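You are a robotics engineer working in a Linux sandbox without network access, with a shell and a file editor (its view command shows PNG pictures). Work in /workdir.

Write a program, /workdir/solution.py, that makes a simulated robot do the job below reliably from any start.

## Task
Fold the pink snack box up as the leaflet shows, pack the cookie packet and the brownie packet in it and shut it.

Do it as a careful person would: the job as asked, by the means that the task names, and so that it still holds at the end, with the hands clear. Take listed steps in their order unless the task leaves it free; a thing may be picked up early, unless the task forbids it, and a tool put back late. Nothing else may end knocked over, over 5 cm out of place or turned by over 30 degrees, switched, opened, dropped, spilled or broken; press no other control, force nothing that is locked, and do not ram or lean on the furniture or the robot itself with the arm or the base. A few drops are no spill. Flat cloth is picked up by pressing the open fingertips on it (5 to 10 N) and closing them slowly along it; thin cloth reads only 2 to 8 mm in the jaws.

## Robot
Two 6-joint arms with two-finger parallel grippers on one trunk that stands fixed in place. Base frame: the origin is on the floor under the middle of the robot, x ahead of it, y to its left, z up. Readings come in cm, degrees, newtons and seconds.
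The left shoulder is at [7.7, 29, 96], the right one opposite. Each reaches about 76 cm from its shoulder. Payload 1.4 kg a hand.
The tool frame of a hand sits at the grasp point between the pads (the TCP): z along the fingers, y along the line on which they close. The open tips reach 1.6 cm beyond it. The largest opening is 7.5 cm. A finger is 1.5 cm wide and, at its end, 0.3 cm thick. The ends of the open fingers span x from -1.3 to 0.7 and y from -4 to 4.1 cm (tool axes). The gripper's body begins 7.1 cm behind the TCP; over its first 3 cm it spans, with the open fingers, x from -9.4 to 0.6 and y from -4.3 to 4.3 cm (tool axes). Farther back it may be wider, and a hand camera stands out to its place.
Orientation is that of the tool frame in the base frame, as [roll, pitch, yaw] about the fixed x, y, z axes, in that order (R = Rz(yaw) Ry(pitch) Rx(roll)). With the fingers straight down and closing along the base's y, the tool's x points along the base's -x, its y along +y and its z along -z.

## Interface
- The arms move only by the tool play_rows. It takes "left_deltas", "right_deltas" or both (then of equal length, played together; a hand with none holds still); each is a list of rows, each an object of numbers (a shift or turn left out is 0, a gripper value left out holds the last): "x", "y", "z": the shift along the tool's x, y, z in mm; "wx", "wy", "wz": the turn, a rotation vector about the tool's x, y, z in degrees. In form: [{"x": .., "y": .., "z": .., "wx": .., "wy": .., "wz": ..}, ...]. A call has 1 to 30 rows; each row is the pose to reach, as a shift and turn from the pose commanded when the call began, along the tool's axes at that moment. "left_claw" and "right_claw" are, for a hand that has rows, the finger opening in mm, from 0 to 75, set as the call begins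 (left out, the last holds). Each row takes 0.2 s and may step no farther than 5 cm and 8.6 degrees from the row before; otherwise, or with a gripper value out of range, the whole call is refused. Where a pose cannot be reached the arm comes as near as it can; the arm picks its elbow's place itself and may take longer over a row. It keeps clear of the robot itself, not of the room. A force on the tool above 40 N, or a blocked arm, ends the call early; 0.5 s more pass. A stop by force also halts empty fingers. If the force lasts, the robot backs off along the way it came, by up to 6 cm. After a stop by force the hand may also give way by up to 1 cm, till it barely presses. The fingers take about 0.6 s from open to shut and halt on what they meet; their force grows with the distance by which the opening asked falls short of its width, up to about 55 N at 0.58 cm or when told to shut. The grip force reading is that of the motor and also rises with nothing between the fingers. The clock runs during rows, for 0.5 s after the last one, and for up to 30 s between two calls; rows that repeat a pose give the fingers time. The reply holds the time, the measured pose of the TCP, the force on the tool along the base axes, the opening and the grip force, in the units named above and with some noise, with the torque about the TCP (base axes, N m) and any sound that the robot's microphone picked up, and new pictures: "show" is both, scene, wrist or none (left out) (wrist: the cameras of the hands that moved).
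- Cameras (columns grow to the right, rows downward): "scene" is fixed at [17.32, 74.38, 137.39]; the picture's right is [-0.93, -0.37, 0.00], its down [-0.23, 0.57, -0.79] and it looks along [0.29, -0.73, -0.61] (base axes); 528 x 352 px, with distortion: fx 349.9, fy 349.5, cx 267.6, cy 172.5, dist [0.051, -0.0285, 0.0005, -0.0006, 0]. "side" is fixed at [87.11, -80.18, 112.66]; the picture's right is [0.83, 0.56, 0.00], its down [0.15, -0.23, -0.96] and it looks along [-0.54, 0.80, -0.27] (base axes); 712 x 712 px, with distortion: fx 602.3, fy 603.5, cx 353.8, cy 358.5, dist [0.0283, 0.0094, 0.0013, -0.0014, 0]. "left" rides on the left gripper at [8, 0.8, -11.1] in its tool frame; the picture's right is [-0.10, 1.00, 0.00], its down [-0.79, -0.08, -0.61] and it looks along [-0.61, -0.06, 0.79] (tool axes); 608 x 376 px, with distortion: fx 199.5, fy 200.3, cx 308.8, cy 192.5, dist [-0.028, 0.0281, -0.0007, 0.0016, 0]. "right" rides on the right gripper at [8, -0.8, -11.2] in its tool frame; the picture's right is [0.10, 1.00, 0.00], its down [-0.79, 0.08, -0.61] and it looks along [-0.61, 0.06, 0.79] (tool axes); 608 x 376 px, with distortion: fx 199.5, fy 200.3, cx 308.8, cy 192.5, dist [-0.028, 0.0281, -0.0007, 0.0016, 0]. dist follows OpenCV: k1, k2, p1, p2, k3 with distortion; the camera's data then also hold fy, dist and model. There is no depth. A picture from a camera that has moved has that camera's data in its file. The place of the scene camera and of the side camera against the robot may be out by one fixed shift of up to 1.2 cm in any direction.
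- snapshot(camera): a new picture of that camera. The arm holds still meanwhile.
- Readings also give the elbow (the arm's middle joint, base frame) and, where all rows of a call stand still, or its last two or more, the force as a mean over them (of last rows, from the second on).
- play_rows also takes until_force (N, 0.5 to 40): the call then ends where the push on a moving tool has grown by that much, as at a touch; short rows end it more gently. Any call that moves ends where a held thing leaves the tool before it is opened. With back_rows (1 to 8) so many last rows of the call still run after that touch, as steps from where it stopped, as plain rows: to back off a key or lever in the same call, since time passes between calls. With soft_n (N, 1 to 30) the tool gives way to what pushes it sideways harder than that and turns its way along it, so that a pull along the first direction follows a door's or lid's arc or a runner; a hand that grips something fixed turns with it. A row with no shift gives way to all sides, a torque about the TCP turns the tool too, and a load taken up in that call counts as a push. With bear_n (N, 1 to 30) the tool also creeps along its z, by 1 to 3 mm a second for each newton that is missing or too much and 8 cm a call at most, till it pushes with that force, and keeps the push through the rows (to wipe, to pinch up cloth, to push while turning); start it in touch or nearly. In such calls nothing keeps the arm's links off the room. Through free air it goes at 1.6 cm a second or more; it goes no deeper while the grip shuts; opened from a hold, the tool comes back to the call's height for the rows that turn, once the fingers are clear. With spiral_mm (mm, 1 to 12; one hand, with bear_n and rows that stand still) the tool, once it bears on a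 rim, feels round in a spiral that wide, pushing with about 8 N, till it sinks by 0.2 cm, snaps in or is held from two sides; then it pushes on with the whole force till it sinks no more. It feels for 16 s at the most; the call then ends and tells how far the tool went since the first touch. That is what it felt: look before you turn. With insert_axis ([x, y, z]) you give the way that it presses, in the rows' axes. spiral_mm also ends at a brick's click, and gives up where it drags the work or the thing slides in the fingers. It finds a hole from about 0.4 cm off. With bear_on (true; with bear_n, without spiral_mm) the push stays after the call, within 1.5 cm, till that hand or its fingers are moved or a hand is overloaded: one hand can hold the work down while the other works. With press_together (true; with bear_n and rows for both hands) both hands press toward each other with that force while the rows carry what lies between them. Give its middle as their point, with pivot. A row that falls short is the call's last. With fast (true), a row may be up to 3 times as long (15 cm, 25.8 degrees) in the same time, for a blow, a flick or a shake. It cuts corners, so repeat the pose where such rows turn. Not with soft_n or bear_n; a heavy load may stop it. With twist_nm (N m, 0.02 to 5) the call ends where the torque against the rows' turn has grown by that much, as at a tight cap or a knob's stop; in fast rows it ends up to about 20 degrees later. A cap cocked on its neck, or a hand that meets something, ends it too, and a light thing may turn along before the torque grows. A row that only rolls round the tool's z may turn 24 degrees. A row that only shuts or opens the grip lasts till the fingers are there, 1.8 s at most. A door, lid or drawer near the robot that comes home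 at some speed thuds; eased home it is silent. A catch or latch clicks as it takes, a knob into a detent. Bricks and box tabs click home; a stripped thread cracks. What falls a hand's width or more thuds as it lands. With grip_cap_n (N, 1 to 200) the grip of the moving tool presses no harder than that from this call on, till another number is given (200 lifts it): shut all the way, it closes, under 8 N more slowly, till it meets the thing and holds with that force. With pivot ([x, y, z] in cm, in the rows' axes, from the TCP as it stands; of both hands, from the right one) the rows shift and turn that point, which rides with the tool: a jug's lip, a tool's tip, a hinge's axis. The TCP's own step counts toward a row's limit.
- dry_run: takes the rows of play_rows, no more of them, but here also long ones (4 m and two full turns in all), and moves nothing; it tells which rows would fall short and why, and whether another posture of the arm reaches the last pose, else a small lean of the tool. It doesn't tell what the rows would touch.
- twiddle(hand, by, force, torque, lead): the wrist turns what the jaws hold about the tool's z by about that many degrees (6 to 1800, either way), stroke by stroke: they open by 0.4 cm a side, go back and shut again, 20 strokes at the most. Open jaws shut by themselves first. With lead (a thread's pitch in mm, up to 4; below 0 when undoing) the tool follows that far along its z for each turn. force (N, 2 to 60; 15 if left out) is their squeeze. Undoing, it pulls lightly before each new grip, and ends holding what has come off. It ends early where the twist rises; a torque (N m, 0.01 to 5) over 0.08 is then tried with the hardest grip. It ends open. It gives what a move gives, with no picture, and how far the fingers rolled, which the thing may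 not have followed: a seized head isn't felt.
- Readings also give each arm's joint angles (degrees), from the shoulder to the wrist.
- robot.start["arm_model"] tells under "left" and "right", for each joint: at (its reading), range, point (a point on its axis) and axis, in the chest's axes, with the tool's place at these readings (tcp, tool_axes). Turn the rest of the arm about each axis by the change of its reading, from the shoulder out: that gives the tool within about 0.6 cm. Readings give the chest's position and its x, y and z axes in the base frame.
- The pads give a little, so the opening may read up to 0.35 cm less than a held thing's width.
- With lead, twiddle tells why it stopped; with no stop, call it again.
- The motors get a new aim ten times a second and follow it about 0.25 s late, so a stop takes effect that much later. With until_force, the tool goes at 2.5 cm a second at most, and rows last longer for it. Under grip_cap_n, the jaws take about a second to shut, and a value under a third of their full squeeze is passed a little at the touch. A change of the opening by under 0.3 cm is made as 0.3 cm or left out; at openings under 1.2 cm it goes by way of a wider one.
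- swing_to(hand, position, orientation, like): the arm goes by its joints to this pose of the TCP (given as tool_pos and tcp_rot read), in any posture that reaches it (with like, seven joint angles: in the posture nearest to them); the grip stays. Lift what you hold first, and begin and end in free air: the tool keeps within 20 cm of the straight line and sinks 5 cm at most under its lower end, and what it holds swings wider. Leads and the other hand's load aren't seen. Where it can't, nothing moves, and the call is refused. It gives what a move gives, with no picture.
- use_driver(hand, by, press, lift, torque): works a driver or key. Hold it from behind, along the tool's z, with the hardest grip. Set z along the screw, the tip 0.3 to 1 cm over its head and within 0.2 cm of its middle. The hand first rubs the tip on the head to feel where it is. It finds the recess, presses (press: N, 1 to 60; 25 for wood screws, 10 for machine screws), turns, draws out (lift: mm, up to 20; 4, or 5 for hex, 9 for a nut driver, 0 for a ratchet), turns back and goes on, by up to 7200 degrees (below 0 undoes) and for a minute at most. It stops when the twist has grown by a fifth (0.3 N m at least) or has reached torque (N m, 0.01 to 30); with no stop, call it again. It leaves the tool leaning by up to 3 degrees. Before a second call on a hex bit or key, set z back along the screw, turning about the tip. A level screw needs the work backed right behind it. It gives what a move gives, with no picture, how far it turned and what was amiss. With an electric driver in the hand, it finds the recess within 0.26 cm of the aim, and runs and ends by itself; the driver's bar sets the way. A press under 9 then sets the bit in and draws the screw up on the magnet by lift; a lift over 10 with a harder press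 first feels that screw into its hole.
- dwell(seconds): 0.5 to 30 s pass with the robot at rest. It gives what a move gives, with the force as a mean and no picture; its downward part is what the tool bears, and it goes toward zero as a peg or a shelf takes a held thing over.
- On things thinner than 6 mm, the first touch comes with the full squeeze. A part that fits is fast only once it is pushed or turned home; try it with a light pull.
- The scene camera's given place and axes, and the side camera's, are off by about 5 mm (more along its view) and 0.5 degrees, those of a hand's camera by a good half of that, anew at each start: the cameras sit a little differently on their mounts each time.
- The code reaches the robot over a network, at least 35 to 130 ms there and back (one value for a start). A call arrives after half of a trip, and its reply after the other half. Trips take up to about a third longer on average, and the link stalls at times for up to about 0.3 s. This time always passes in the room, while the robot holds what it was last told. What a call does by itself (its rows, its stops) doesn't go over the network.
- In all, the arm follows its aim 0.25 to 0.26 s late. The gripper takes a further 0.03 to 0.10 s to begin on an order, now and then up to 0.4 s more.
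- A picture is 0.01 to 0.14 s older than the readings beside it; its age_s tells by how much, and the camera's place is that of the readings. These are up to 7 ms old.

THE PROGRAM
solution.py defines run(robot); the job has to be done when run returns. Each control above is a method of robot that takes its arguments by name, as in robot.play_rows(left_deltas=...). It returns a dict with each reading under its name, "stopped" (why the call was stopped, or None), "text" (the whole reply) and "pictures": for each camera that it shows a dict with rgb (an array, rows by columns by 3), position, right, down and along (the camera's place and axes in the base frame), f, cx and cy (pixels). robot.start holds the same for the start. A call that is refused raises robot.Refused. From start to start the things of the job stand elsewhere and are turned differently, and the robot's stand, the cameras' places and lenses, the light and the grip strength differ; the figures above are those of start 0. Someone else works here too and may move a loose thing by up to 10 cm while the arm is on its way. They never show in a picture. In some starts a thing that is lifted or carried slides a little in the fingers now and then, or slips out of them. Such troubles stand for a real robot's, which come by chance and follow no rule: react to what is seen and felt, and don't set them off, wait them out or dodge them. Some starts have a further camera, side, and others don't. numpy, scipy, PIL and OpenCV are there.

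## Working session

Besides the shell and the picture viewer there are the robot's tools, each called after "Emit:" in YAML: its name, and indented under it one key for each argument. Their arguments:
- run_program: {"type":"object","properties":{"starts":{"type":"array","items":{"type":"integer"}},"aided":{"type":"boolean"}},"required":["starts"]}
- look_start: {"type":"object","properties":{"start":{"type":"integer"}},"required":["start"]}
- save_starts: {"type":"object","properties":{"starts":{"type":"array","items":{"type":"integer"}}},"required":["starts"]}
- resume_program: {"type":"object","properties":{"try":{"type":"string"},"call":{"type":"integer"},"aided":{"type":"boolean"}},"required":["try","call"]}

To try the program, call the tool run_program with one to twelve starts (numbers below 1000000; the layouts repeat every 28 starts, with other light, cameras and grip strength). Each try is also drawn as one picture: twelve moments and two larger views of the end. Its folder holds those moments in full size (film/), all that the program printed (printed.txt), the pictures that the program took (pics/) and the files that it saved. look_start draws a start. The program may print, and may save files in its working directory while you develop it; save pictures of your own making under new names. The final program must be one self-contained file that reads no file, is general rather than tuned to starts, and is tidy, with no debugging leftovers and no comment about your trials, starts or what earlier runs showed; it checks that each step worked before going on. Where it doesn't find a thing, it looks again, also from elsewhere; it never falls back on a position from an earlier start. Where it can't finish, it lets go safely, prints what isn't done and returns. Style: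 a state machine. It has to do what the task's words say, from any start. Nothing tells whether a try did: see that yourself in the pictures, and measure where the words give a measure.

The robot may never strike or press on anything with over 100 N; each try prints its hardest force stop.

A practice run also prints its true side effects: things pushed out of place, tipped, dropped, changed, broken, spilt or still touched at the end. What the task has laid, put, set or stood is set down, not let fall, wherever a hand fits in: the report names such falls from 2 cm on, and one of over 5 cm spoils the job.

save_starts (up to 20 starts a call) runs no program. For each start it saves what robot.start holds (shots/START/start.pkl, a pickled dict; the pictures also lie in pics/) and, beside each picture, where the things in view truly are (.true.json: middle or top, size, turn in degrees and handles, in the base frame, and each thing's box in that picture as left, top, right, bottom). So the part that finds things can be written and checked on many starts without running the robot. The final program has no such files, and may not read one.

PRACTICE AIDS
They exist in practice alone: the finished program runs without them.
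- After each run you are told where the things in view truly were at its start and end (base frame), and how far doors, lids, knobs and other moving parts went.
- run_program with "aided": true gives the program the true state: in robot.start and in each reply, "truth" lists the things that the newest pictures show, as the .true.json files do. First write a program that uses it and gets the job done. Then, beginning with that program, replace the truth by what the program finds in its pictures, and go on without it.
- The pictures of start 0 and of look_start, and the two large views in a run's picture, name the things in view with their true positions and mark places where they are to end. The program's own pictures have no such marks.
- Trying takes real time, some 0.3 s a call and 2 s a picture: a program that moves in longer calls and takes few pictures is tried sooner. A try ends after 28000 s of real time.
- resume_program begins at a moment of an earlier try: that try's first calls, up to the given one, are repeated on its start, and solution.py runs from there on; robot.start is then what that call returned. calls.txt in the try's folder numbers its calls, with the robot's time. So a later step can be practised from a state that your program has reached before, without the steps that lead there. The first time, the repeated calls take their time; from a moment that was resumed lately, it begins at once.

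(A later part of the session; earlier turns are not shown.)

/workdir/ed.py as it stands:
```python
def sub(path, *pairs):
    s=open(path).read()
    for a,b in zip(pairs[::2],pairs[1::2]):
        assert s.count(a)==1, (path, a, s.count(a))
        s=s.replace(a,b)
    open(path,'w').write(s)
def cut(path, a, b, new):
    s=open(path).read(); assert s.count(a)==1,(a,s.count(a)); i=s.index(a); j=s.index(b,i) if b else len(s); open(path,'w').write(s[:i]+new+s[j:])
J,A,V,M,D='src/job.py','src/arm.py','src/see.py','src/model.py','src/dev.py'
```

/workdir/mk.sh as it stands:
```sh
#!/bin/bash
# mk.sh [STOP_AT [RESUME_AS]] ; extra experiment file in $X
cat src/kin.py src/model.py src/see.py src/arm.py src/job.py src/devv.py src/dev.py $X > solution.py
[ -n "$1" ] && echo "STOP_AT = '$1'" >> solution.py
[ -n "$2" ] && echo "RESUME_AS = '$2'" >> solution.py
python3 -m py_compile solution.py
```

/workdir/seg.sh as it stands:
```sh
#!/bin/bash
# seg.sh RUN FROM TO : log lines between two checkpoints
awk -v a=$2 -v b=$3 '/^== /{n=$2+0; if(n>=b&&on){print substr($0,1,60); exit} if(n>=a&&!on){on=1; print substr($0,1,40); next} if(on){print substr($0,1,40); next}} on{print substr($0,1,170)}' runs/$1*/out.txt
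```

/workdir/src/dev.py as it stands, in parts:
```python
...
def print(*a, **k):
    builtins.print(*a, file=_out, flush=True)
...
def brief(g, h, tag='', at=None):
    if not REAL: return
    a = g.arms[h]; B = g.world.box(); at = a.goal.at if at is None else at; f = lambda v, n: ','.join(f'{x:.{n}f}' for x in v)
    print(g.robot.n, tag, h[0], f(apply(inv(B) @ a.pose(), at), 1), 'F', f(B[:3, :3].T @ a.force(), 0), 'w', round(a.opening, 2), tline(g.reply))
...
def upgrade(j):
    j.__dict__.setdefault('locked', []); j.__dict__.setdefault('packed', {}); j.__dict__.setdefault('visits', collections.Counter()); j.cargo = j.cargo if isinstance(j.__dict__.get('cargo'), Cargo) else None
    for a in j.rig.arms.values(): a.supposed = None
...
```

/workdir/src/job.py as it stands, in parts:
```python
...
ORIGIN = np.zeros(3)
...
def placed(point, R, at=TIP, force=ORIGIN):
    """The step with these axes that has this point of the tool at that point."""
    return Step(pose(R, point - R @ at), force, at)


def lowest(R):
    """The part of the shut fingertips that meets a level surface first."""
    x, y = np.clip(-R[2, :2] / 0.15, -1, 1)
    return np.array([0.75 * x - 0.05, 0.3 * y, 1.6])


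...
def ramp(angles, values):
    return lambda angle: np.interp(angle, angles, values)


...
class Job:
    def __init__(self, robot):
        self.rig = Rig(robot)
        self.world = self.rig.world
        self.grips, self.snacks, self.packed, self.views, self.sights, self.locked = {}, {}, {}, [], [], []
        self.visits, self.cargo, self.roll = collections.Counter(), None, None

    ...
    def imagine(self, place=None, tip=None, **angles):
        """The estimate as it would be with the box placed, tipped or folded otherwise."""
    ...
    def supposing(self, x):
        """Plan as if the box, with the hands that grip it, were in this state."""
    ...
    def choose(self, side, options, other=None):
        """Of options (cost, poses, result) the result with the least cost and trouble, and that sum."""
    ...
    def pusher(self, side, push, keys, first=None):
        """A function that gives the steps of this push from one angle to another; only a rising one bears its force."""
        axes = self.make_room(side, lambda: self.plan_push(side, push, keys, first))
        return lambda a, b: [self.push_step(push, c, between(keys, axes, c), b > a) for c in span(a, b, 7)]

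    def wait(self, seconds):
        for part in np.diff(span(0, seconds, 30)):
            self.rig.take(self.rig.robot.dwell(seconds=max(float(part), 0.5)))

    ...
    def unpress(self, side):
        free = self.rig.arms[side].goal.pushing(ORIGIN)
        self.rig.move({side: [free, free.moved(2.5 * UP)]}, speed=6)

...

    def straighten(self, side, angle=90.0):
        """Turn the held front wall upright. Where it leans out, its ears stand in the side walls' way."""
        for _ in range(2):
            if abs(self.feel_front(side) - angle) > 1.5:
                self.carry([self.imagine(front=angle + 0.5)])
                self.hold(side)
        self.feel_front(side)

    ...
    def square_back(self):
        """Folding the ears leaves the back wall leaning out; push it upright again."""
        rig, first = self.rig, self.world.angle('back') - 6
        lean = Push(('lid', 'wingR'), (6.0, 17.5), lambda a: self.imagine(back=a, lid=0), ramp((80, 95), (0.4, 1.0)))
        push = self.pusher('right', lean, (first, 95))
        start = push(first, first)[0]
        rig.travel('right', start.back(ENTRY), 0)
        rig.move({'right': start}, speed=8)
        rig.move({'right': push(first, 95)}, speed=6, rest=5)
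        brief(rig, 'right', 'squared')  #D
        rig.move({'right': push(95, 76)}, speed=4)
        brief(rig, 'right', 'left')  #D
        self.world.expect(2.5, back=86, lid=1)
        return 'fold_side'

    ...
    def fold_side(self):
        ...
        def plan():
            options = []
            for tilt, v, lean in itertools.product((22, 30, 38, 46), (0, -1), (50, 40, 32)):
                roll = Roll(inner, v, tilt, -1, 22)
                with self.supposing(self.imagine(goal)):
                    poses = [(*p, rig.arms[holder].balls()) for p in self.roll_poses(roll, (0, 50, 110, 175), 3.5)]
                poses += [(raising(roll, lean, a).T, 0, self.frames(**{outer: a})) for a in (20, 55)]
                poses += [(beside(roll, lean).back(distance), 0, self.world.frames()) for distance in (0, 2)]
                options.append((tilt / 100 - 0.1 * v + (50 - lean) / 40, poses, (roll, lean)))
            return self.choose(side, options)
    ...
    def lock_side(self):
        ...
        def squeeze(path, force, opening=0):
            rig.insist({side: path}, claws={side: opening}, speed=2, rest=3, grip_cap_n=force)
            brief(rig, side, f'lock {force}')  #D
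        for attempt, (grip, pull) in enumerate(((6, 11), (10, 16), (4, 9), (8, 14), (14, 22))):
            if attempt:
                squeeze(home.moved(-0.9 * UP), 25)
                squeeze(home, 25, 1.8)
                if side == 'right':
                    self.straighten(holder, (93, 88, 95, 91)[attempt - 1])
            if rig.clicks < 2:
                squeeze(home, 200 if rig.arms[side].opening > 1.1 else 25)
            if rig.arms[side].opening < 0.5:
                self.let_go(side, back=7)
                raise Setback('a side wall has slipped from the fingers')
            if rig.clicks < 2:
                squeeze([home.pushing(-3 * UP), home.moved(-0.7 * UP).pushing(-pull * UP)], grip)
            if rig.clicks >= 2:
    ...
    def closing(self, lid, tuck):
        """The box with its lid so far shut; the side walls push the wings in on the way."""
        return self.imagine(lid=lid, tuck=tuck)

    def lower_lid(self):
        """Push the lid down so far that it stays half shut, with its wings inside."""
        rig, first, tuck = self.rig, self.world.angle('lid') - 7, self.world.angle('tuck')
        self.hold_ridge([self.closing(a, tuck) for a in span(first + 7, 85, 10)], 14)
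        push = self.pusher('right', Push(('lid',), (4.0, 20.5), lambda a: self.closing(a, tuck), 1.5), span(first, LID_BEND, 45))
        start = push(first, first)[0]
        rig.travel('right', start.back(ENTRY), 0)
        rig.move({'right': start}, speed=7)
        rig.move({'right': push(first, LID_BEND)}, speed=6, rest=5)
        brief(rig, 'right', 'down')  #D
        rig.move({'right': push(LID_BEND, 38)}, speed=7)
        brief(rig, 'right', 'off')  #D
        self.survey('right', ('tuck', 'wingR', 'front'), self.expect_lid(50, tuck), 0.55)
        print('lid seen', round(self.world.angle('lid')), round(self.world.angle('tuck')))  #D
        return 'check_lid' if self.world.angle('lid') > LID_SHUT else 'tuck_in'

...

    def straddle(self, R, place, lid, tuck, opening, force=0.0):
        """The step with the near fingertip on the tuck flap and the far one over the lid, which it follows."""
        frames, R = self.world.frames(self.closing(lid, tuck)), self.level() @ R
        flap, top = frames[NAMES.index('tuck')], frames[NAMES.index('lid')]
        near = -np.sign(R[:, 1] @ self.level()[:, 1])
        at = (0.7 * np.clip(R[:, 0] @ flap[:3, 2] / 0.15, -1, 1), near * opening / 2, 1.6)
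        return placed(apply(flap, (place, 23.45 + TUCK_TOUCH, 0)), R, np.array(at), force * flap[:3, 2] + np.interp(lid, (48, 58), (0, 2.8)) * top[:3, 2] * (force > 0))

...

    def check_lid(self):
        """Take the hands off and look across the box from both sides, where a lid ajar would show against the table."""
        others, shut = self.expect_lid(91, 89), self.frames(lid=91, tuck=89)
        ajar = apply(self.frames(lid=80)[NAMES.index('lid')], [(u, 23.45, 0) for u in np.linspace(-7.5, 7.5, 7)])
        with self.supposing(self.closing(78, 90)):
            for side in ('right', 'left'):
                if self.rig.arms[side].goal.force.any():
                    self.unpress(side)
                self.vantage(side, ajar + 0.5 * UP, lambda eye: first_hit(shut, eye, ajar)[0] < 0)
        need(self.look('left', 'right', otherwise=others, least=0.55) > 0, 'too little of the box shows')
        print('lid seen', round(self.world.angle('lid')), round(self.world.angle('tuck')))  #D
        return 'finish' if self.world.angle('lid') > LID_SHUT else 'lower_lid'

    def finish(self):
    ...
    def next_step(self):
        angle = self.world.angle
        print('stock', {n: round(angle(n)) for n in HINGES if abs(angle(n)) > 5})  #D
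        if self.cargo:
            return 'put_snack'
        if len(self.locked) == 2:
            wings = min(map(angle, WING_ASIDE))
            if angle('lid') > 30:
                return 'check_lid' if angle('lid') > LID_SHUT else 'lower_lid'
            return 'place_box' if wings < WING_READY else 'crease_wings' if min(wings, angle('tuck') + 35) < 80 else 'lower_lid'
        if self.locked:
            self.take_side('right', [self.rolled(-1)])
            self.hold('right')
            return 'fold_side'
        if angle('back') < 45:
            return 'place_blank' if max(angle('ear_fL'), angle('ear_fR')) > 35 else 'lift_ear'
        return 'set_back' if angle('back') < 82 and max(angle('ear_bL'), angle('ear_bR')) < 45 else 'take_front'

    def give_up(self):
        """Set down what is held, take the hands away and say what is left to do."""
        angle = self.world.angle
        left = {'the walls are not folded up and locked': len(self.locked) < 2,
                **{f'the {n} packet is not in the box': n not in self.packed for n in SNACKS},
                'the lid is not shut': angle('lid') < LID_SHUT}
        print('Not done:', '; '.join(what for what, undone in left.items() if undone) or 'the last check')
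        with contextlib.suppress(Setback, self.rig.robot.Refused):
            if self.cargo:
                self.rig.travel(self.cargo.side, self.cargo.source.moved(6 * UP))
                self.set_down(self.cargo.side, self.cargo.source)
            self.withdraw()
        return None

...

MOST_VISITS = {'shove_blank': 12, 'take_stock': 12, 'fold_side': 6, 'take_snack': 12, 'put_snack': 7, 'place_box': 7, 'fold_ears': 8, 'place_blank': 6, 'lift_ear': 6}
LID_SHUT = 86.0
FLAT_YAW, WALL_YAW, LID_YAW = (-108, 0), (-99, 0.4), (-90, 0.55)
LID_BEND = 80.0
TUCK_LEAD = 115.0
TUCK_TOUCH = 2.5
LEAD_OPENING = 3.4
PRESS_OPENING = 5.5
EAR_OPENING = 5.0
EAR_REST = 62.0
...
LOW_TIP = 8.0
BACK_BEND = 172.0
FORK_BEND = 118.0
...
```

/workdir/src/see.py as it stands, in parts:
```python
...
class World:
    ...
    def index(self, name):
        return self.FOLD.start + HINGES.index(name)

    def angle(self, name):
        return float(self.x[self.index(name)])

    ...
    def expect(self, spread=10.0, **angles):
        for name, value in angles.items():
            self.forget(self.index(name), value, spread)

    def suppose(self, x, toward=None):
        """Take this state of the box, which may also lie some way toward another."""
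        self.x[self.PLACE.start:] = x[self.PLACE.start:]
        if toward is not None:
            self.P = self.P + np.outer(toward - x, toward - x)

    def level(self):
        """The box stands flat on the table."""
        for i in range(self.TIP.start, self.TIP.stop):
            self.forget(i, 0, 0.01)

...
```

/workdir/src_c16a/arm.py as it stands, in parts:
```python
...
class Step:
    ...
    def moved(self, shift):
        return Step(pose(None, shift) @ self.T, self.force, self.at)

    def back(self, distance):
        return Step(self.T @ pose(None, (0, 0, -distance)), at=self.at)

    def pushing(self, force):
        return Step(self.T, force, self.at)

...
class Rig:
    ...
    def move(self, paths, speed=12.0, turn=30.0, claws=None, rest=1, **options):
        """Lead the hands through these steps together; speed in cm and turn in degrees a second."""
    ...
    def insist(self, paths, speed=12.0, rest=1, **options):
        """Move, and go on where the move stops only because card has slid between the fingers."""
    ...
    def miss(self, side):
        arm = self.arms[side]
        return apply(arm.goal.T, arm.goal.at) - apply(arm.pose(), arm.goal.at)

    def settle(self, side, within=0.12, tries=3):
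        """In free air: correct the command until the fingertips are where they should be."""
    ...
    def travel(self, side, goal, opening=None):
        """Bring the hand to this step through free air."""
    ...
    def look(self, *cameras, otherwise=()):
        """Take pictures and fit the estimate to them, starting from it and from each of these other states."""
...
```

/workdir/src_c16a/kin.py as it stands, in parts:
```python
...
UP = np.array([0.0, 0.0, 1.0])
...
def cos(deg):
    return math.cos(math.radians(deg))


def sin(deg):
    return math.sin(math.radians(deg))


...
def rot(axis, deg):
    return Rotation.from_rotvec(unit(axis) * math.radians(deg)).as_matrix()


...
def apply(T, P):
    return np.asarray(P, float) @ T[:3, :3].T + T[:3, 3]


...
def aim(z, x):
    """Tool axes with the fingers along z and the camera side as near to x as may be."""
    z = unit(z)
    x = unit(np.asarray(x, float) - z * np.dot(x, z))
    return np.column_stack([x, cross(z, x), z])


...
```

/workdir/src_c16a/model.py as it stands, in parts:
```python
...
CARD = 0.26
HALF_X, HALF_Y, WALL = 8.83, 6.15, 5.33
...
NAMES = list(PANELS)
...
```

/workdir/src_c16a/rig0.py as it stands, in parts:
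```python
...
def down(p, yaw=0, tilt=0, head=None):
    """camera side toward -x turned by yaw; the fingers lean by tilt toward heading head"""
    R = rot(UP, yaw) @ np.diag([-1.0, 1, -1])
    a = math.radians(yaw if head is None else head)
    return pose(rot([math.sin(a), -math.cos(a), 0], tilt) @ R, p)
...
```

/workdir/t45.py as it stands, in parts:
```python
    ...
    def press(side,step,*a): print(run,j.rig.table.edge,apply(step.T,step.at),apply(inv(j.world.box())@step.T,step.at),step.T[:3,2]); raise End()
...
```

```bash
cd /workdir; sed -n 1,262p src/arm.py
```

```text
# ---------------------------------------------------------------- moving
STIFFNESS = np.array([80.0, 80.0, 80.0, 10.0, 10.0, 10.0]) * math.pi / 180    # N m per degree
FRICTION = np.array([0.3, 0.95, 0.85, 0.8, 0.72, 0.75])                       # degrees of lag
SWEEP = np.array([1.0, 1.0, 0.8, 0.5, 0.4, 0.25])                             # how far each joint carries the hand
LATE = np.array([0.0, 0.0, 0.0, 0.6, 0.6, 0.6])                               # rows by which the wrist trails
TIP = np.array([0.0, 0.0, 1.6])
OTHER = {'left': 'right', 'right': 'left'}
NO_BALLS = np.zeros((0, 4))
SHELF_X, SHELF_Z = 16.7, 86.2
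ENOUGH_SEEN = 25
ROOM = np.r_[np.clip(0.16 * (1.2 - hand_balls(0.0)[:, 2]), 0, 1.8), [2.0] * 15]


def shelf_gaps(balls):
    """The gaps between an arm's balls and the beam that the arms stand on."""
    P = balls[:, :3]
    gaps = np.hypot(np.maximum(P[:, 0] - SHELF_X, 0), np.maximum(np.abs(P[:, 2] - SHELF_Z) - 5.3, 0)) - balls[:, 3]
    gaps[-5:] = np.inf
    return gaps


def berths(a, b):
    """The robot keeps its other arm this much farther from a hand's camera, and from a wrist or link, than from the rest."""
    camera, link = (a[:, 3:] == CAMERA_RADIUS) * 1.3 + (b[:, 3] == CAMERA_RADIUS) * 1.3, (a[:, 3:] >= WRIST_RADIUS) | (b[:, 3] >= WRIST_RADIUS)
    return np.maximum(camera, 2.7 * link)


class Setback(Exception):
    """A step that has not worked."""


def need(condition, otherwise):
    if not condition:
        raise Setback(otherwise)


class Step:
    """A pose to pass through, with the force that the fingertips are to exert there."""

    def __init__(self, T, force=(0, 0, 0), at=TIP):
        self.T, self.force, self.at = T, np.array(force, float), np.array(at, float)

    def moved(self, shift):
        return Step(pose(None, shift) @ self.T, self.force, self.at)

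    def back(self, distance):
        return Step(self.T @ pose(None, (0, 0, -distance)), at=self.at)

    def pushing(self, force):
        return Step(self.T, force, self.at)

    def toward(self, other, s):
        at = other.at
        A, B = self.T @ pose(None, at), other.T @ pose(None, at)
        return Step(blend(A, B, s) @ pose(None, -at), self.force + s * (other.force - self.force), at)


def as_step(step):
    return step if isinstance(step, Step) else Step(step)


class Arm:
    """Turns true poses and forces into commands for a soft arm with joint friction."""

    def __init__(self, side, world, start):
        self.side, self.world, self.supposed = side, world, None
        self.command = read_pose(start, side)
        self.joints = solve_arm(side, self.command)[0]
        self.opening = start[side + '_gripper_width']
        self.way, self.learnt = np.zeros(6), np.zeros((2, 6))
        self.nudge, self.nudged_at = np.zeros(6), self.joints
        self.wanted = self.joints
        self.goal = Step(self.pose())
        self.load = NO_BALLS
        self.in_step = False

    def ordered(self, step):
        """The joint angles that would be ordered for this step, and the reach that it leaves to spare."""
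        q, spare, _ = solve_arm(self.side, step.T)
        q = q - self.world.x[World.OFFSET[self.side]]
        return q + self.give(q, step) if step.force.any() else q, spare

    def strain(self, step):
        """0 for a step well within the arm's limits, over 3 for one beyond them."""
        q, spare = self.ordered(as_step(step))
        room = min((q - LIMITS[:, 0]).min(), (LIMITS[:, 1] - q).min(), (q[2] - 28) * 0.7, spare * 12)
        return (max(11 - room, 0) / 5) ** 2

    def faded(self, joints):
        """The part of the last picture's correction that still holds at these joint angles."""
        return self.nudge * math.exp(-np.sum(((joints - self.nudged_at) / 40.0) ** 2))

    def local(self, joints):
        M = shifted(self.world.lens[self.side], self.world.x[World.MOUNT[self.side]])
        return shifted(M, self.faded(joints)) @ inv(M)

    def pose(self):
        if self.supposed is not None:
            return self.supposed
        return forward(self.side, self.joints + self.world.x[World.OFFSET[self.side]])[0] @ self.local(self.joints)

    def balls(self):
        return np.vstack([arm_balls(self.side, self.pose(), self.opening), carried(self.pose(), self.load)])

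    def joints_for(self, T):
        offset = self.world.x[World.OFFSET[self.side]]
        q = solve_arm(self.side, T)[0] - offset
        return solve_arm(self.side, T @ inv(self.local(q)))[0] - offset

    def give(self, q, step):
        T, J = forward(self.side, q)
        return J.T @ np.r_[step.force, np.cross(T[:3, :3] @ step.at / 100, step.force)] / STIFFNESS

    def lag(self, q):
        """How far each joint stays behind its command, by the way that it last went."""
        T = forward(self.side, q)[0]
        load = np.linalg.norm((apply(T, (-TOOL_OFF, 0, -LINK6)) - BASE[self.side])[:2]) - 30
        band = FRICTION + (0, 0.037 * load, 0, 0, 0, 0)
        up, down = band + self.learnt[0], self.learnt[1] - band
        return (up + down) / 2 + self.way * (up - down) / 2 - (0, 0.1 + 0.012 * load, 0, 0, 0, 0)

    def plan(self, steps):
        commands = []
        for step in steps:
            q = self.joints_for(step.T)
            self.way = np.clip(self.way + 10 * (q - self.wanted), -1, 1)
            aimed = q + LATE * (q - self.wanted) + self.lag(q) + self.give(q, step)
            self.wanted, self.goal = q, step
            commands.append(forward(self.side, np.clip(aimed, LIMITS[:, 0] + 0.5, LIMITS[:, 1] - 0.5))[0])
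        return commands

    def rows(self, commands):
        back, rows = inv(self.command), []
        for T in commands:
            D = back @ T
            rows.append(dict(zip(('x', 'y', 'z', 'wx', 'wy', 'wz'), map(float, np.r_[D[:3, 3] * 10, turn_of(D[:3, :3])]))))
        self.command = commands[-1]
        return rows

    def learn(self):
        """In free air, what is left between the wanted and the reached joint angles is friction."""
        error = self.wanted - self.joints
        self.learnt = np.clip(self.learnt + 0.8 * error * np.array([self.way > 0.8, self.way < -0.8]), -0.8, 0.8)

    def anchor(self):
        """Take the place that the hand has got to as the place that it was sent to."""
        self.goal = Step(self.pose(), self.goal.force, self.goal.at)
        self.wanted = self.joints_for(self.goal.T)

    def force(self):
        """The force that the fingertips exert, from how far the joints stand off their command."""
        T, J = forward(self.side, self.joints)
        off = solve_arm(self.side, self.command)[0] - self.joints - self.lag(self.joints)
        lever = T[:3, :3] @ self.goal.at / 100
        A = (J[:3] + np.cross(J[3:].T, lever).T).T / STIFFNESS[:, None]
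        return np.linalg.lstsq(A, off, rcond=None)[0]


class Rig:
    """The robot's two arms and cameras, and what has been seen with them."""

    def __init__(self, robot):
        self.robot, self.reply = robot, robot.start
        self.world = World(robot.start)
        self.arms = {s: Arm(s, self.world, robot.start) for s in BASE}
        self.things, self.table, self.clicks = NO_BALLS, None, 0

    def take(self, reply):
        self.reply = reply
        self.clicks += reply['text'].count('click')
        for side, arm in self.arms.items():
            arm.joints = solve_arm(side, read_pose(reply, side))[0]
            arm.opening = reply[side + '_gripper_width']
        return reply

    def swing(self, side, T):
        arm = self.arms[side]
        q = arm.joints_for(T)
        C = forward(side, q)[0]
        angles = Rotation.from_matrix(C[:3, :3]).as_euler('xyz', degrees=True)
        self.take(self.robot.swing_to(hand=side, position=C[:3, 3].tolist(), orientation=angles.tolist()))
        arm.command, arm.goal, arm.wanted, arm.in_step = C, Step(T), arm.joints, True
        arm.way = np.clip((q - arm.joints) / FRICTION, -1, 1)

    def regain(self, side):
        """After a move was cut short, give the arm a known command again, away from the robot if it is too near."""
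        arm = self.arms[side]
        for _ in range(3):
            try:
                if not arm.in_step:
                    self.swing(side, arm.goal.T)
            except self.robot.Refused:
                self.move({side: arm.goal.moved((3.0, 0, 2.0))}, speed=20)

    def move(self, paths, speed=12.0, turn=30.0, claws=None, rest=1, **options):
        """Lead the hands through these steps together; speed in cm and turn in degrees a second."""
        claws = claws or {}
        paths = {s: [as_step(p) for p in (path if isinstance(path, list) else [path])]
                 for s, path in paths.items()}
        for side in claws:
            paths.setdefault(side, [self.arms[side].goal])
        count = max(len(p) for p in paths.values())
        paths = {s: [self.arms[s].goal] + p + [p[-1]] * (count - len(p)) for s, p in paths.items()}
        shares = [max(max(np.linalg.norm(apply(p[i].T, TIP) - apply(p[i + 1].T, TIP)) / speed,
                          np.linalg.norm(turn_of(p[i].T[:3, :3].T @ p[i + 1].T[:3, :3])) / turn,
                          np.linalg.norm(p[i].force - p[i + 1].force) / 15, 1e-3) for p in paths.values()) / 0.2
                  for i in range(count)]
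        ends = np.r_[0, np.cumsum(shares)]
        marks = np.interp(np.linspace(0, ends[-1], math.ceil(ends[-1]) + 1)[1:], ends, np.arange(count + 1))
        for batch in np.array_split(marks, math.ceil(len(marks) / 26)):
            parts = [(min(int(m), count - 1), m - min(int(m), count - 1)) for m in batch]
            parts += parts[-1:] * (rest if batch[-1] == marks[-1] else 1)
            commands = {s: self.arms[s].plan([p[i].toward(p[i + 1], k) for i, k in parts]) for s, p in paths.items()}
            if not self.play(commands, claws, **options):
                return False
        return True

    def play(self, commands, claws, **options):
        dense = {s: [] for s in commands}
        for i in range(len(next(iter(commands.values())))):
            last = {s: dense[s][-1] if i else self.arms[s].command for s in commands}
            n = max(math.ceil(max(np.linalg.norm(last[s][:3, 3] - c[i][:3, 3]) / 4.8,
                                  np.linalg.norm(turn_of(last[s][:3, :3].T @ c[i][:3, :3])) / 8.3, 0.1))
                    for s, c in commands.items())
            for s, c in commands.items():
                dense[s] += [blend(last[s], c[i], (k + 1) / n) for k in range(n)]
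        for k in range(0, len(next(iter(dense.values()))), 30):
            call = {s + '_deltas': self.arms[s].rows(c[k:k + 30]) for s, c in dense.items()}
            call.update({s + '_claw': float(np.clip(w * 10, 0, 75)) for s, w in claws.items()})
            reply = self.take(self.robot.play_rows(**call, **options))
            if reply['stopped'] or 'out of reach' in reply['text']:
                for side in BASE if reply['stopped'] else commands:
                    arm = self.arms[side]
                    arm.command = forward(side, arm.joints + (0 if reply['stopped'] else arm.lag(arm.joints)))[0]
                    arm.wanted, arm.goal, arm.in_step = arm.joints, Step(arm.pose(), at=arm.goal.at), False
                return False
        return True

    def insist(self, paths, speed=12.0, rest=1, **options):
        """Move, and go on where the move stops only because card has slid between the fingers."""
        goals = {side: arm.goal for side, arm in self.arms.items()}
        goals.update({side: path[-1] if isinstance(path, list) else path for side, path in paths.items()})
        done = self.move(paths, speed, rest=rest, **options)
        for _ in range(3):
            if not done and 'held thing' in (self.reply['stopped'] or ''):
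                done = self.move(goals, speed, rest=rest)
        return done

    def miss(self, side):
        arm = self.arms[side]
        return apply(arm.goal.T, arm.goal.at) - apply(arm.pose(), arm.goal.at)

    def settle(self, side, within=0.12, tries=3):
        """In free air: correct the command until the fingertips are where they should be."""
        arm = self.arms[side]
        for _ in range(tries):
            arm.learn()
            if np.linalg.norm(self.miss(side)) < within:
                break
            error = arm.joints_for(arm.goal.T) - arm.joints
```

```bash
cd /workdir; ./seg.sh 040_start131 358 470 | cut -c1-170 | tail -n +14; ./seg.sh 040_start138 340 470 | cut -c1-150 | head -50
```

```text
388 unrolled l -11.1,0.4,13.1 F -1,0,0 w 6.51 lid=2 tuck=57 wL=104 co=42.2,23.0,77.3,-78 br=43.6,16.8,77.3,102 box=42.5,19.8,-79
390 look  l 0.82 n128 d -1.1,-0.1,-0.0 wR=109/103 
== 391 t1022 c304 -> lower_lid F=90 lid=
393 look  l 0.91 n171 d -1.0,-0.1,-0.5  
395 press l -9.2,-1.9,5.2 F 1,0,-13 w 0.0 
399 down r 4.2,-2.2,8.0 F -1,0,-2 w 0.0 lid=73 wL=103
400 off r 4.1,1.5,13.1 F -1,0,0 w 0.0 lid=39
402 look  r 0.86 n159 d -0.9,-0.2,-0.7 tuck=60/57 
lid seen 42 60
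== 403 t1087 c358 -> tuck_in F=90 B=91 l
lead [-0.21  0.52 -0.83] [ 0.98  0.11 -0.18] 3
405 look  r 0.75 n124 d -0.7,-0.1,-0.8 tuck=61/57 
410 lead 42 60 r 2.9,-4.3,14.5 F -0,1,-1 w 3.4 B=90 lid=42 tuck=67 iL=97
411 lead 43 85 r 3.0,-4.6,12.3 F 0,2,-1 w 3.4 lid=49 tuck=89 br=43.6,16.7,77.3,102
412 lead 45 104 r 3.0,-4.1,11.9 F 0,4,-2 w 3.43 lid=51 tuck=102
413 lead 58 115 r 2.9,-5.2,8.7 F 1,3,-2 w 3.43 lid=68 tuck=108
414 lead 68 115 r 2.8,-5.5,7.1 F 1,4,-2 w 3.43 lid=77 tuck=106
415 lead 76 110 r 2.7,-5.6,5.7 F 1,3,-2 w 3.47 lid=83
416 lid 78 r 2.6,-1.8,8.8 F 1,-3,-3 w 5.45 F=86 tuck=97
417 lid 85 r 2.6,-2.1,8.6 F -0,-0,-6 w 5.43 
418 lid 92 r 2.6,-2.1,8.5 F -1,2,-11 w 5.38 F=87 tuck=100
421 off r 3.1,-2.3,9.3 F 0,0,-0 w 5.47 F=89 lid=81 tuck=96
== 421 t1120 c360 -> check_lid F=89 lid=
426 look  l+r 0.85 n201 d -0.8,-0.1,-0.4 tuck=104/96 
lid seen 81 104
== 427 t1160 c416 -> lower_lid F=89 lid=
429 look  l 0.91 n136 d -0.8,-0.0,-0.2 tuck=104/96 
431 press l -9.1,-2.0,5.3 F 1,0,-13 w 0.0 B=89
434 down r 4.2,-2.7,7.0 F 0,-1,-0 w 0.0 lid=84 tuck=94
435 off r 3.9,1.7,13.4 F 0,0,-0 w 0.0 
437 look  r 0.90 n142 d -0.8,-0.0,-0.2 tuck=113/94 
lid seen 84 113
== 438 t1210 c451 -> tuck_in F=89 B=90 l
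lead [-0.21  0.52 -0.83] [ 0.98  0.11 -0.18] 0.5
440 look  r 0.90 n145 d -0.9,-0.0,-0.2 tuck=113/94 
445 lead 84 113 r -0.0,-6.0,4.7 F -0,2,-2 w 3.4 F=90 lid=86 tuck=93
446 lead 70 85 r 0.4,-6.7,7.4 F -0,-0,0 w 3.4 
447 lead 57 104 r 0.5,-4.8,9.4 F 0,-0,1 w 3.4 
448 lead 58 115 r 0.5,-5.1,7.7 F 1,-1,1 w 3.4 
449 lead 68 115 r 1.1,-6.0,6.1 F 0,-0,-0 w 3.4 lid=87 tuck=92
450 lead 76 110 r 1.1,-6.0,5.9 F -1,1,-4 w 3.38 
451 lid 78 r 1.1,-1.8,9.0 F -1,-2,-4 w 5.45 F=89
452 lid 85 r 1.1,-2.0,8.7 F -2,0,-7 w 5.43 F=90
453 lid 92 r 1.1,-2.0,8.6 F -3,3,-12 w 5.41 F=91 tuck=93
456 off r 0.6,-2.3,9.9 F -0,1,-1 w 5.5 F=90 tuck=92
== 456 t1239 c452 -> check_lid F=90 lid=
461 look  l+r 0.95 n194 d -0.7,-0.1,-0.3 lid=93/87 tuck=114/93 wR=105 
lid seen 93 114
== 462 t1277 c507 -> finish F=90 B=90 li
== 465 t1294 c507 -> None F=90 B=90 lid=
== 356 t1059 c426 -> fold_tuck B=90 ebR=
tuck [[-0.59 -0.81  0.  ]
 [ 3.   27.25  0.13]] 15 -15
357 carried l -6.0,4.7,12.1 F -0,-0,0 w 0.63 B=91 lid=11 co=40.4,10.5,77.4,-75,t1 br=39.0,16.7,77.4,101,t1 box=39.1,13.9,-81,t1,z76.2
359 look  r 0.84 n126 d -0.1,-0.1,-0.4 lid=15/11 wL=175/172 
361 look  r 0.73 n73 d -0.1,-0.1,-0.6 wL=175/172 
364 round r 2.9,2.7,21.4 F -0,0,-1 w 4.63 F=90 co=40.4,10.6,77.5,-75,t1
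365 shut r 2.8,2.5,21.1 F -0,1,-1 w 0.22 tuck=1 co=40.4,10.6,77.4,-75,t1 br=39.0,16.8,77.4,101,t1
366 look  r 0.68 n70 d -0.2,0.1,0.0 wL=175/172 
367 carried l -6.2,8.0,12.1 F 1,-1,1 w 0.63 B=90 lid=-4 tuck=105 co=40.4,11.0,78.3,-75,t9 br=38.9,17.2,78.4,101,t9 box=39.0,14.4,-80,t9,z77.3
367 carried r 3.1,5.6,17.1 F 1,-2,-0 w 0.2 
369 carried l -6.2,5.2,12.4 F 0,-1,0 w 0.63 B=91 lid=6 tuck=61 co=40.8,10.9,77.5,-74,t1 br=39.3,17.1,77.5,102,t1 box=39.6,14.3,-80,t1,z76.3
369 carried r 3.1,1.1,19.2 F 1,-0,1 w 0.2 
375 unrolled l -11.8,0.5,12.3 F 1,0,-0 w 6.48 lid=2 tuck=57 wL=104 co=40.7,11.1,77.3,-72 br=39.0,17.2,77.3,104 box=39.4,14.4,-78
377 look  l 0.82 n127 d -0.5,-0.3,-0.6  
== 378 t1101 c437 -> lower_lid B=91 lid=
380 look  l 0.85 n163 d -0.3,-0.2,-0.3  
383 press l -8.8,-1.9,5.4 F -0,-0,-13 w 0.0 
386 down r 3.9,-2.3,7.4 F -0,-0,-1 w 0.0 lid=77 wL=103 box=39.4,14.3,-78
387 off r 3.9,1.4,13.1 F 0,0,0 w 0.0 lid=42 tuck=56
389 look  r 0.81 n138 d -0.4,0.2,0.3  
lid seen 46 57
== 390 t1158 c471 -> tuck_in F=90 B=91 l
lead [ 0.    0.53 -0.85] [1. 0. 0.] 0.5
392 look  r 0.72 n107 d -0.1,0.3,0.2  
396 lead 46 57 r 0.4,-4.7,13.9 F 0,1,-1 w 3.4 lid=44 tuck=60
397 lead 47 85 r 0.5,-4.7,12.0 F 0,2,-2 w 3.4 B=90 lid=51 tuck=82
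398 lead 49 104 r 0.5,-4.5,11.1 F -0,4,-2 w 3.42 B=89 lid=54 tuck=98
399 lead 58 115 r 0.4,-5.3,8.5 F -0,4,-2 w 3.44 lid=68 tuck=103 br=39.0,17.1,77.3,105
400 lead 68 115 r 0.4,-5.6,6.8 F -0,4,-1 w 3.44 lid=76 tuck=102
401 lead 76 110 r 0.4,-5.8,5.5 F -0,4,-2 w 3.46 lid=83 tuck=98 co=40.8,11.0,77.3,-72 box=39.5,14.3,-78
402 lid 78 r 0.5,-3.0,7.2 F -0,-1,-1 w 5.45 tuck=95
403 lid 85 r 0.5,-3.4,5.5 F -0,-2,-2 w 5.47 lid=92 tuck=88 tL=85
404 lid 92 r 0.6,-3.4,5.3 F -0,1,-6 w 5.47 iL=94
407 off r 0.9,-2.6,8.6 F -0,-0,1 w 5.45 
== 407 t1188 c472 -> check_lid F=90 lid=
412 look  l+r 0.96 n218 d 0.1,0.0,0.1 lid=95/92 tuck=80/88 wR=100 
lid seen 95 80
== 413 t1227 c515 -> finish F=90 B=91 li
== 416 t1243 c515 -> None F=90 B=91 lid=
```

```bash
cd /workdir; cp -r src src_c16b; cat > e1.py <<'E'
from ed import *
cut(J, "    def straddle(self, R, place, lid, tuck, opening, force=0.0):", "    def check_lid(self):", '''    def straddle(self, R, place, lid, tuck, bend=0.0):
        """The step with the near fingertip on the tuck flap and the far one on the lid. The hand turns as the lid shuts."""
        frames = self.world.frames(self.closing(lid, tuck))
        flap, top = frames[NAMES.index('tuck')], frames[NAMES.index('lid')]
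        R = self.level() @ rot((1, 0, 0), np.interp(lid, (70, 82, 90), (32, 14, -12))) @ R
        near = -np.sign(R[:, 1] @ self.level()[:, 1])
        lever = min(TUCK_TOUCH, (near * LEAD_OPENING * R[:, 1] @ top[:3, 2] - CARD) / sin(max(tuck, 60)))
        at = (0.7 * np.clip(R[:, 0] @ flap[:3, 2] / 0.15, -1, 1), near * LEAD_OPENING / 2, 1.6)
        force = bend * np.interp(lid, (80, 88), (1, 0)) * flap[:3, 2] + np.interp(lid, (50, 58, 68, 90), (0, 0.8, 2.4, 5)) * top[:3, 2]
        return placed(apply(flap, (place, 23.45 + lever, 0)), R, np.array(at), force * (bend > 0))

    def tuck_in(self):
        """Lead the tuck flap in behind the front wall with one finger while the other takes the lid down."""
        rig, lid, tuck = self.rig, min(self.world.angle('lid'), 58), self.world.angle('tuck')
        start = min(lid, 53)
        way = [(lid, tuck - 25, 0), (lid, tuck, 0)] + [(a, b, 0.062 * max(b - tuck + 7, 10)) for a, b in (
            ((lid + start) / 2 + 1, 85), (start + 2, 104), (56, 115), (59, 116), (68, 116), (74, 112), (82, 100), (90, 90))]
        options = []
        for lean, camera, place in itertools.product((0, 12, 24), (-1, 1), (0.5, 3)):
            R = aim((-sin(lean), 0, -cos(lean)), (camera, 0, 0))
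            poses = [(self.straddle(R, place, *key), LEAD_OPENING, self.world.frames(self.closing(*key[:2]))) for key in way[:1] + way[3::2]]
            options.append((lean / 40 + place / 20, poses, (R, place)))
        R, place = self.choose('right', options)[0]
        print('lead', R[:, 2], R[:, 0], place)  #D
        rig.travel('right', self.straddle(R, place, *way[0]).back(2), LEAD_OPENING)
        self.look('right')
        rig.move({'right': self.straddle(R, place, *way[0])}, speed=4)
        rig.settle('right', 0.15)
        more = 0.0
        for a, b, bend in way[1:]:
            rig.insist({'right': self.straddle(R, place, a, b, bend + more)}, speed=3, turn=18)
            if b > 110:
                more = np.clip(more + 2 * rig.miss('right') @ self.world.frames(self.closing(a, b))[NAMES.index('tuck')][:3, 2], 0, 3)
            brief(rig, 'right', f'lead {a:.0f} {b:.0f} +{more:.1f}')  #D
        self.wait(2)
        free = rig.arms['right'].goal.pushing(ORIGIN).moved(self.level() @ (0, -0.5, 0))
        rig.insist({'right': [free, free.moved(4 * UP)]}, speed=4)
        brief(rig, 'right', 'off')  #D
        return 'press_lid'

    def press_lid(self):
        """Press the lid home with the shut fingertips, and feel whether it has come down to the walls' tops."""
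        self.world.suppose(self.closing(78, 90))
        frames, options = self.frames(lid=91), []
        for lean, dip, camera in itertools.product((0, 15, 30), (90, 75), (-1, 1)):
            R = rot((1, 0, 0), 90 - dip) @ aim((-sin(lean), 0, -cos(lean)), (camera, 0, 0))
            step = self.step((1.0, -3.8, WALL), R, lowest(R))
            options.append((lean / 30 + (90 - dip) / 30, [(step.pushing(-8 * UP), 0, frames)], step))
        self.press('right', self.choose('right', options)[0], 8, 3.5)
        self.wait(4)
        self.felt_shut = self.rig.miss('right')[2] > -0.55
        brief(self.rig, 'right', f'felt {self.felt_shut}')  #D
        self.unpress('right')
        self.world.suppose(self.closing(91, 89))
        return 'check_lid'

''')
sub(J, "        return 'finish' if self.world.angle('lid') > LID_SHUT else 'lower_lid'\n", """        if self.world.angle('lid') > LID_SHUT and self.felt_shut:
            return 'finish'
        return 'press_lid' if self.world.angle('lid') > LID_TUCKED else 'lower_lid'
""",
"        return 'check_lid' if self.world.angle('lid') > LID_SHUT else 'tuck_in'", "        return 'press_lid' if self.world.angle('lid') > LID_TUCKED else 'tuck_in'",
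"                return 'check_lid' if angle('lid') > LID_SHUT else 'lower_lid'", "                return 'press_lid' if angle('lid') > LID_TUCKED else 'lower_lid'",
"'the lid is not shut': angle('lid') < LID_SHUT}", "'the lid is not shut': angle('lid') < LID_SHUT or not self.felt_shut}",
"LID_SHUT = 86.0", "LID_TUCKED, LID_SHUT = 75.0, 84.0",
"TUCK_LEAD = 115.0\nTUCK_TOUCH = 2.5", "TUCK_TOUCH = 3.1",
"PRESS_OPENING = 5.5\n", "",
"self.visits, self.cargo, self.roll = collections.Counter(), None, None", "self.visits, self.cargo, self.roll, self.felt_shut = collections.Counter(), None, None, False",
"'fold_side': 6,", "'fold_side': 6, 'press_lid': 7, 'check_lid': 7, 'lower_lid': 6, 'tuck_in': 6,",
# walls
"def straighten(self, side, angle=90.0):\n        \"\"\"Turn the held front wall upright. Where it leans out, its ears stand in the side walls' way.\"\"\"",
"def straighten(self, side, angle=88.0):\n        \"\"\"Turn the held front wall nearly upright. Leaning either way, it or its ear is in the side wall's way.\"\"\"",
"(93, 88, 95, 91)[attempt - 1]", "(86, 90, 85, 92)[attempt - 1]",
"""ramp((80, 95), (0.4, 1.0)))
        push = self.pusher('right', lean, (first, 95))""", """ramp((80, 95), (0.4, 1.0)))
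        push = self.pusher('right', lean, (first, BACK_SQUARE))""",
"rig.move({'right': push(first, 95)}, speed=6, rest=5)", "rig.move({'right': push(first, BACK_SQUARE)}, speed=4, rest=5)",
"rig.move({'right': push(95, 76)}, speed=4)", "rig.move({'right': push(BACK_SQUARE, 76)}, speed=4)",
"self.world.expect(2.5, back=86, lid=1)\n        return 'fold_side'", "self.world.expect(1.5, back=88.5, lid=1)\n        return 'fold_side'",
"                with self.supposing(self.imagine(goal)):\n                    poses = [(*p, rig", "                with self.supposing(self.imagine(goal, back=91)):\n                    poses = [(*p, rig",
"BACK_BEND = 172.0", "BACK_BEND, BACK_SQUARE = 172.0, 90.0")
sub(D, "j.__dict__.setdefault('locked', []);", "j.__dict__.setdefault('locked', []); j.__dict__.setdefault('felt_shut', False);")
E
python3 e1.py; sed -n 262,383p src/arm.py; grep -n "def suppose" -A8 src/see.py
```

```text
            error = arm.joints_for(arm.goal.T) - arm.joints
            arm.way = np.where(np.abs(error) > 0.12, np.sign(error), 0.7 * arm.way)
            self.play({side: arm.plan([arm.goal] * 2)}, {})

    def touch(self, side, step, way=-UP):
        """Go to this step and on along the way until the fingertips stop. Gives how far past it they got."""
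        arm, reached = self.arms[side], []
        for depth in np.arange(0.45, 2.5, 0.45):
            self.move({side: step.moved(way * depth)}, speed=2.5)
            reached.append((apply(arm.pose(), step.at) - apply(step.T, step.at)) @ way)
            if len(reached) > 1 and reached[-1] - reached[-2] < 0.2:
                break
        arm.goal = step.moved(way * reached[-1])
        arm.wanted = arm.joints_for(arm.goal.T)
        return reached[-1]

    def room(self, balls, frames, other):
        """For each ball, the gap to the card, the table, the things on it and the other arm."""
        others = np.vstack([other, self.things])
        near = cdist(balls[:, :3], others[:, :3]) - others[:, 3] - 1.0
        near[:, :len(other)] -= berths(balls, other)
        fixed = np.minimum(balls[:, 2] - self.world.x[World.TABLE], near.min(1)) - balls[:, 3]
        if self.table:
            fixed = np.minimum(fixed, self.table.gaps(balls, self.world.x[World.TABLE]))
        return np.minimum(fixed, panel_gaps(frames, balls).min(0))

    def gaps(self, side, step, opening, frames, other):
        """For each ball of the arm at this step, the gap to the nearest thing."""
        step = as_step(step)
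        balls = arm_balls(side, step.T, opening)
        shelf = shelf_gaps(balls)
        if shelf.min() < 4 + np.linalg.norm(step.force) / 2:
            shelf = shelf_gaps(arm_balls(side, forward(side, self.arms[side].ordered(step)[0])[0], opening))
        return np.minimum.reduce([shelf, 2 * shelf - 1.6, self.room(balls, frames, other)])

    def trouble(self, side, step, opening, frames, other):
        """How near this step comes to a collision or to the arm's limits; 0 where there is room."""
        lack = np.maximum(ROOM - self.gaps(side, step, opening, frames, other), 0)
        return float((lack ** 2).max() + 0.05 * (lack ** 2).sum()) + self.arms[side].strain(step)

    def route(self, side, T, opening):
        """Joint angles on a short way to this pose that keeps clear of everything."""
        arm, frames = self.arms[side], self.world.frames()
        other = self.arms[OTHER[side]].balls()
        a, b = solve_arm(side, arm.goal.T)[0], solve_arm(side, T)[0]

        def gaps(q):
            T = forward(side, q)[0]
            own = self.gaps(side, T, opening, frames, other)
            return np.r_[own, self.room(carried(T, arm.load), frames, other)] if len(arm.load) else own
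        ends = gaps(a), gaps(b)

        def lack(q):
            need = np.minimum(ends[0] + 0.06 * np.abs(q - a).max(), ends[1] + 0.06 * np.abs(q - b).max())
            return (np.minimum(need, 2.2) - 0.2 - gaps(q)).max()

        def dense(path):
            return [p + (q - p) * s for p, q in zip(path, path[1:])
                    for s in np.linspace(0, 1, int(np.abs((q - p) * SWEEP).max() / 2.5) + 2)[1:]]

        random, paths = np.random.default_rng(0), [[a, b]]
        for k in range(500):
            size = random.uniform(0.2, 1.5)
            shift = size * (random.normal(0, 1, 6) * (9, 6, 8, 14, 14, 10) - (0, 12, 0, 0, 0, 0))
            shares = [random.random()] if k % 2 else [0.3 * random.random(), 1 - 0.3 * random.random()]
            vias = [a + s * (b - a) + shift + size * random.normal(0, 4, 6) for s in shares]
            paths.append([a, *np.clip(vias, LIMITS[:, 0] + 3, LIMITS[:, 1] - 3), b])
        paths.sort(key=lambda path: np.linalg.norm(np.diff(path, axis=0) * SWEEP, axis=1).sum())
        best, least = paths[0], np.inf
        for path in paths:
            points, worst = path[1:-1] + list(random.permutation(dense(path))), 0.0
            for q in points:
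                worst = max(worst, lack(q))
                if worst >= least:
                    break
            else:
                best, least = path, worst
                if least <= 0:
                    break
        if least > 0: print('route', side, 'lack', round(least, 2))  #D
        return dense(best)

    def travel(self, side, goal, opening=None):
        """Bring the hand to this step through free air."""
        goal = as_step(goal)
        arm = self.arms[side]
        for _ in range(2):
            self.regain(side)
            route = self.route(side, goal.T, max(opening or 0, arm.opening))
            path = [Step(forward(side, q)[0], at=goal.at) for q in route[:-1]] + [goal]
            if self.move({side: path}, speed=18, turn=40, claws=None if opening is None else {side: opening}):
                return
        need(np.linalg.norm(apply(arm.pose(), TIP) - apply(goal.T, TIP)) < 2.5, f'the {side} arm is stopped on its way')

    def balls(self):
        return np.vstack([arm.balls() for arm in self.arms.values()])

    def view(self, camera, reply=None):
        view = View(camera, (reply or self.robot.snapshot(camera=camera))['pictures'][camera])
        if camera in BASE:
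            arm = self.arms[camera]
            view.joints = arm.joints = solve_arm(camera, view.given @ inv(self.world.lens[camera]))[0]
            view.nudge = arm.faded(arm.joints)
        view.mind(self.world.camera(view), self.balls())
        return view

    def adopt(self, fit, views):
        self.world.accept(fit, views)
        for view in views:
            if view.name in BASE:
                self.arms[view.name].nudge, self.arms[view.name].nudged_at = view.nudge, view.joints

    def look(self, *cameras, otherwise=()):
        """Take pictures and fit the estimate to them, starting from it and from each of these other states."""
        views, world = [self.view(c) for c in cameras], self.world
        for view in views:
            if view.name in BASE:
                world.fit_tips(view, self.arms[view.name].opening)
        fit = world.recognise(views, otherwise)
        if fit['share'] > 0.5 and fit['seen'].sum() >= ENOUGH_SEEN:
            self.adopt(fit, views)
        return fit, views
176:    def suppose(self, x, toward=None):
177-        """Take this state of the box, which may also lie some way toward another."""
178-        self.x[self.PLACE.start:] = x[self.PLACE.start:]
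179-        if toward is not None:
180-            self.P = self.P + np.outer(toward - x, toward - x)
181-
182-    def level(self):
183-        """The box stands flat on the table."""
184-        for i in range(self.TIP.start, self.TIP.stop):
```

```bash
cd /workdir; python3 - <<'E'
from ed import *
sub(J, "LID_TUCKED, LID_SHUT = 75.0, 84.0", "LID_TUCKED, LID_SHUT = 75.0, 82.0", "[(step.pushing(-8 * UP), 0, frames)]", "[(step.pushing(-7 * UP), 0, frames)]", "options)[0], 8, 3.5)", "options)[0], 7, 3.5)")
E
./mk.sh; python3 -c "import ast;ast.parse(open('solution.py').read())"; grep -n "^ *348\|^ *349" runs/040_start130/calls.txt | cut -c1-100; ls -d runs/040_start130*
```

```text
348:348 889.4 s dwell
349:349 896.0 s play_rows
runs/040_start130
```

Emit:
resume_program:
  try: "040_start130"
  call: 348
  aided: true

```text
start 130: the program ran to its end; ended at 985 s after 31 calls; force stops 0; side effects: none; picture: runs/041_start130/film.png
truly, at the start (base frame, cm): pink snack box middle [40.6, 29.6, 76.2], turned -74.0 degrees; cookie packet middle [42.7, -6.7, 77.6], turned -154.0 degrees; pink snack box inside top [41.0, 29.7, 76.3], turned -74.0 degrees; brownie packet middle [34.8, -10.5, 77.6], turned -154.0 degrees; pink snack box front wall middle [32.2, 27.1, 76.2], turned to 0.0 degrees (shut 90.0, open 0.0); pink snack box right front ear middle [35.4, 16.4, 76.2], turned to 0.1 degrees (shut 90.0, open 0.0); pink snack box right outer wall middle [43.9, 18.6, 76.2], turned to -0.0 degrees (shut 90.0, open 0.0); pink snack box left front ear middle [29.1, 37.9, 76.2], turned to -0.0 degrees (shut 90.0, open 0.0); pink snack box right wall top middle [44.7, 15.7, 76.2], turned to 0.0 degrees (shut 90.0, open 0.0); pink snack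 box left outer wall middle [37.4, 40.7, 76.2], turned to 0.0 degrees (shut 90.0, open 0.0); pink snack box right inner wall middle [45.5, 12.9, 76.2], turned to 0.0 degrees (shut 90.0, open 0.0); pink snack box back wall middle [49.1, 32.1, 76.2], turned to -0.0 degrees (shut 90.0, open 0.0); pink snack box left wall top middle [36.5, 43.5, 76.2], turned to 0.0 degrees (shut 90.0, open 0.0); pink snack box right back ear middle [52.1, 21.3, 76.2], turned to 0.0 degrees (shut 90.0, open 0.0); pink snack box left inner wall middle [35.7, 46.3, 76.2], turned to 0.0 degrees (shut 90.0, open 0.0); pink snack box left back ear middle [45.8, 42.8, 76.2], turned to 0.0 degrees (shut 90.0, open 0.0)
truly, at the end (base frame, cm): pink snack box middle [39.7, 11.9, 76.1], turned -89.0 degrees; cookie packet middle [40.5, 8.5, 77.3], turned 92.0 degrees; pink snack box inside top [40.1, 11.9, 76.3], turned -89.0 degrees; brownie packet middle [40.3, 15.2, 77.3], turned 95.0 degrees; pink snack box left wall top middle [39.5, 20.4, 81.5], turned to 84.1 degrees (shut 90.0, open 0.0); pink snack box left front ear middle [36.1, 20.3, 78.7], turned to 89.5 degrees (shut 90.0, open 0.0); pink snack box left outer wall middle [39.5, 20.7, 78.8], turned to 89.5 degrees (shut 90.0, open 0.0); pink snack box left inner wall middle [39.5, 20.0, 78.9], turned to 95.1 degrees (shut 90.0, open 0.0); snack board middle [38.9, -8.8, 76.3], turned -154.0 degrees; pink snack box left lid wing middle [39.5, 19.1, 79.3], turned to 103.3 degrees (shut 90.0, open 0.0); pink snack box left back ear middle [42.9, 20.5, 78.6], turned to 89.5 degrees (shut 90.0, open 0.0); pink snack box lid middle [39.8, 11.9, 81.2], turned to 91.5 degrees (shut 90.0, open 0.0); pink snack box front wall middle [33.6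, 11.7, 78.8], turned to 89.7 degrees (shut 90.0, open 0.0); pink snack box tuck flap middle [33.9, 11.7, 78.7], turned to 88.0 degrees (shut 90.0, open 0.0); pink snack box right wall top middle [39.9, 3.4, 81.5], turned to 85.5 degrees (shut 90.0, open 0.0); pink snack box right front ear middle [36.5, 3.3, 78.7], turned to 89.5 degrees (shut 90.0, open 0.0)
truly, parts that move: pink snack box front wall turns from 90 (shut) to 0 (open) degrees: 0 at the start, -3.3 to 90.7 on the way, 89.7 at the end; pink snack box right front ear turns from 90 (shut) to 0 (open) degrees: 0.1 at the start, 0.1 to 165 on the way, 89.5 at the end; pink snack box right outer wall turns from 90 (shut) to 0 (open) degrees: -0 at the start, -0 to 90.6 on the way, 89.5 at the end; pink snack box left front ear turns from 90 (shut) to 0 (open) degrees: -0 at the start, -0 to 160.2 on the way, 89.5 at the end; pink snack box right wall top turns from 90 (shut) to 0 (open) degrees: 0 at the start, 0 to 98.5 on the way, 85.5 at the end; pink snack box left outer wall turns from 90 (shut) to 0 (open) degrees: 0 at the start, -0.2 to 90.5 on the way, 89.5 at the end; pink snack box right inner wall turns from 90 (shut) to 0 (open) degrees: 0 at the start, 0 to 109.7 on the way, 93.7 at the end; pink snack box back wall turns from 90 (shut) to 0 (open) degrees: -0 at the start, -0.2 to 152.6 on the way, 90.7 at the end
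```

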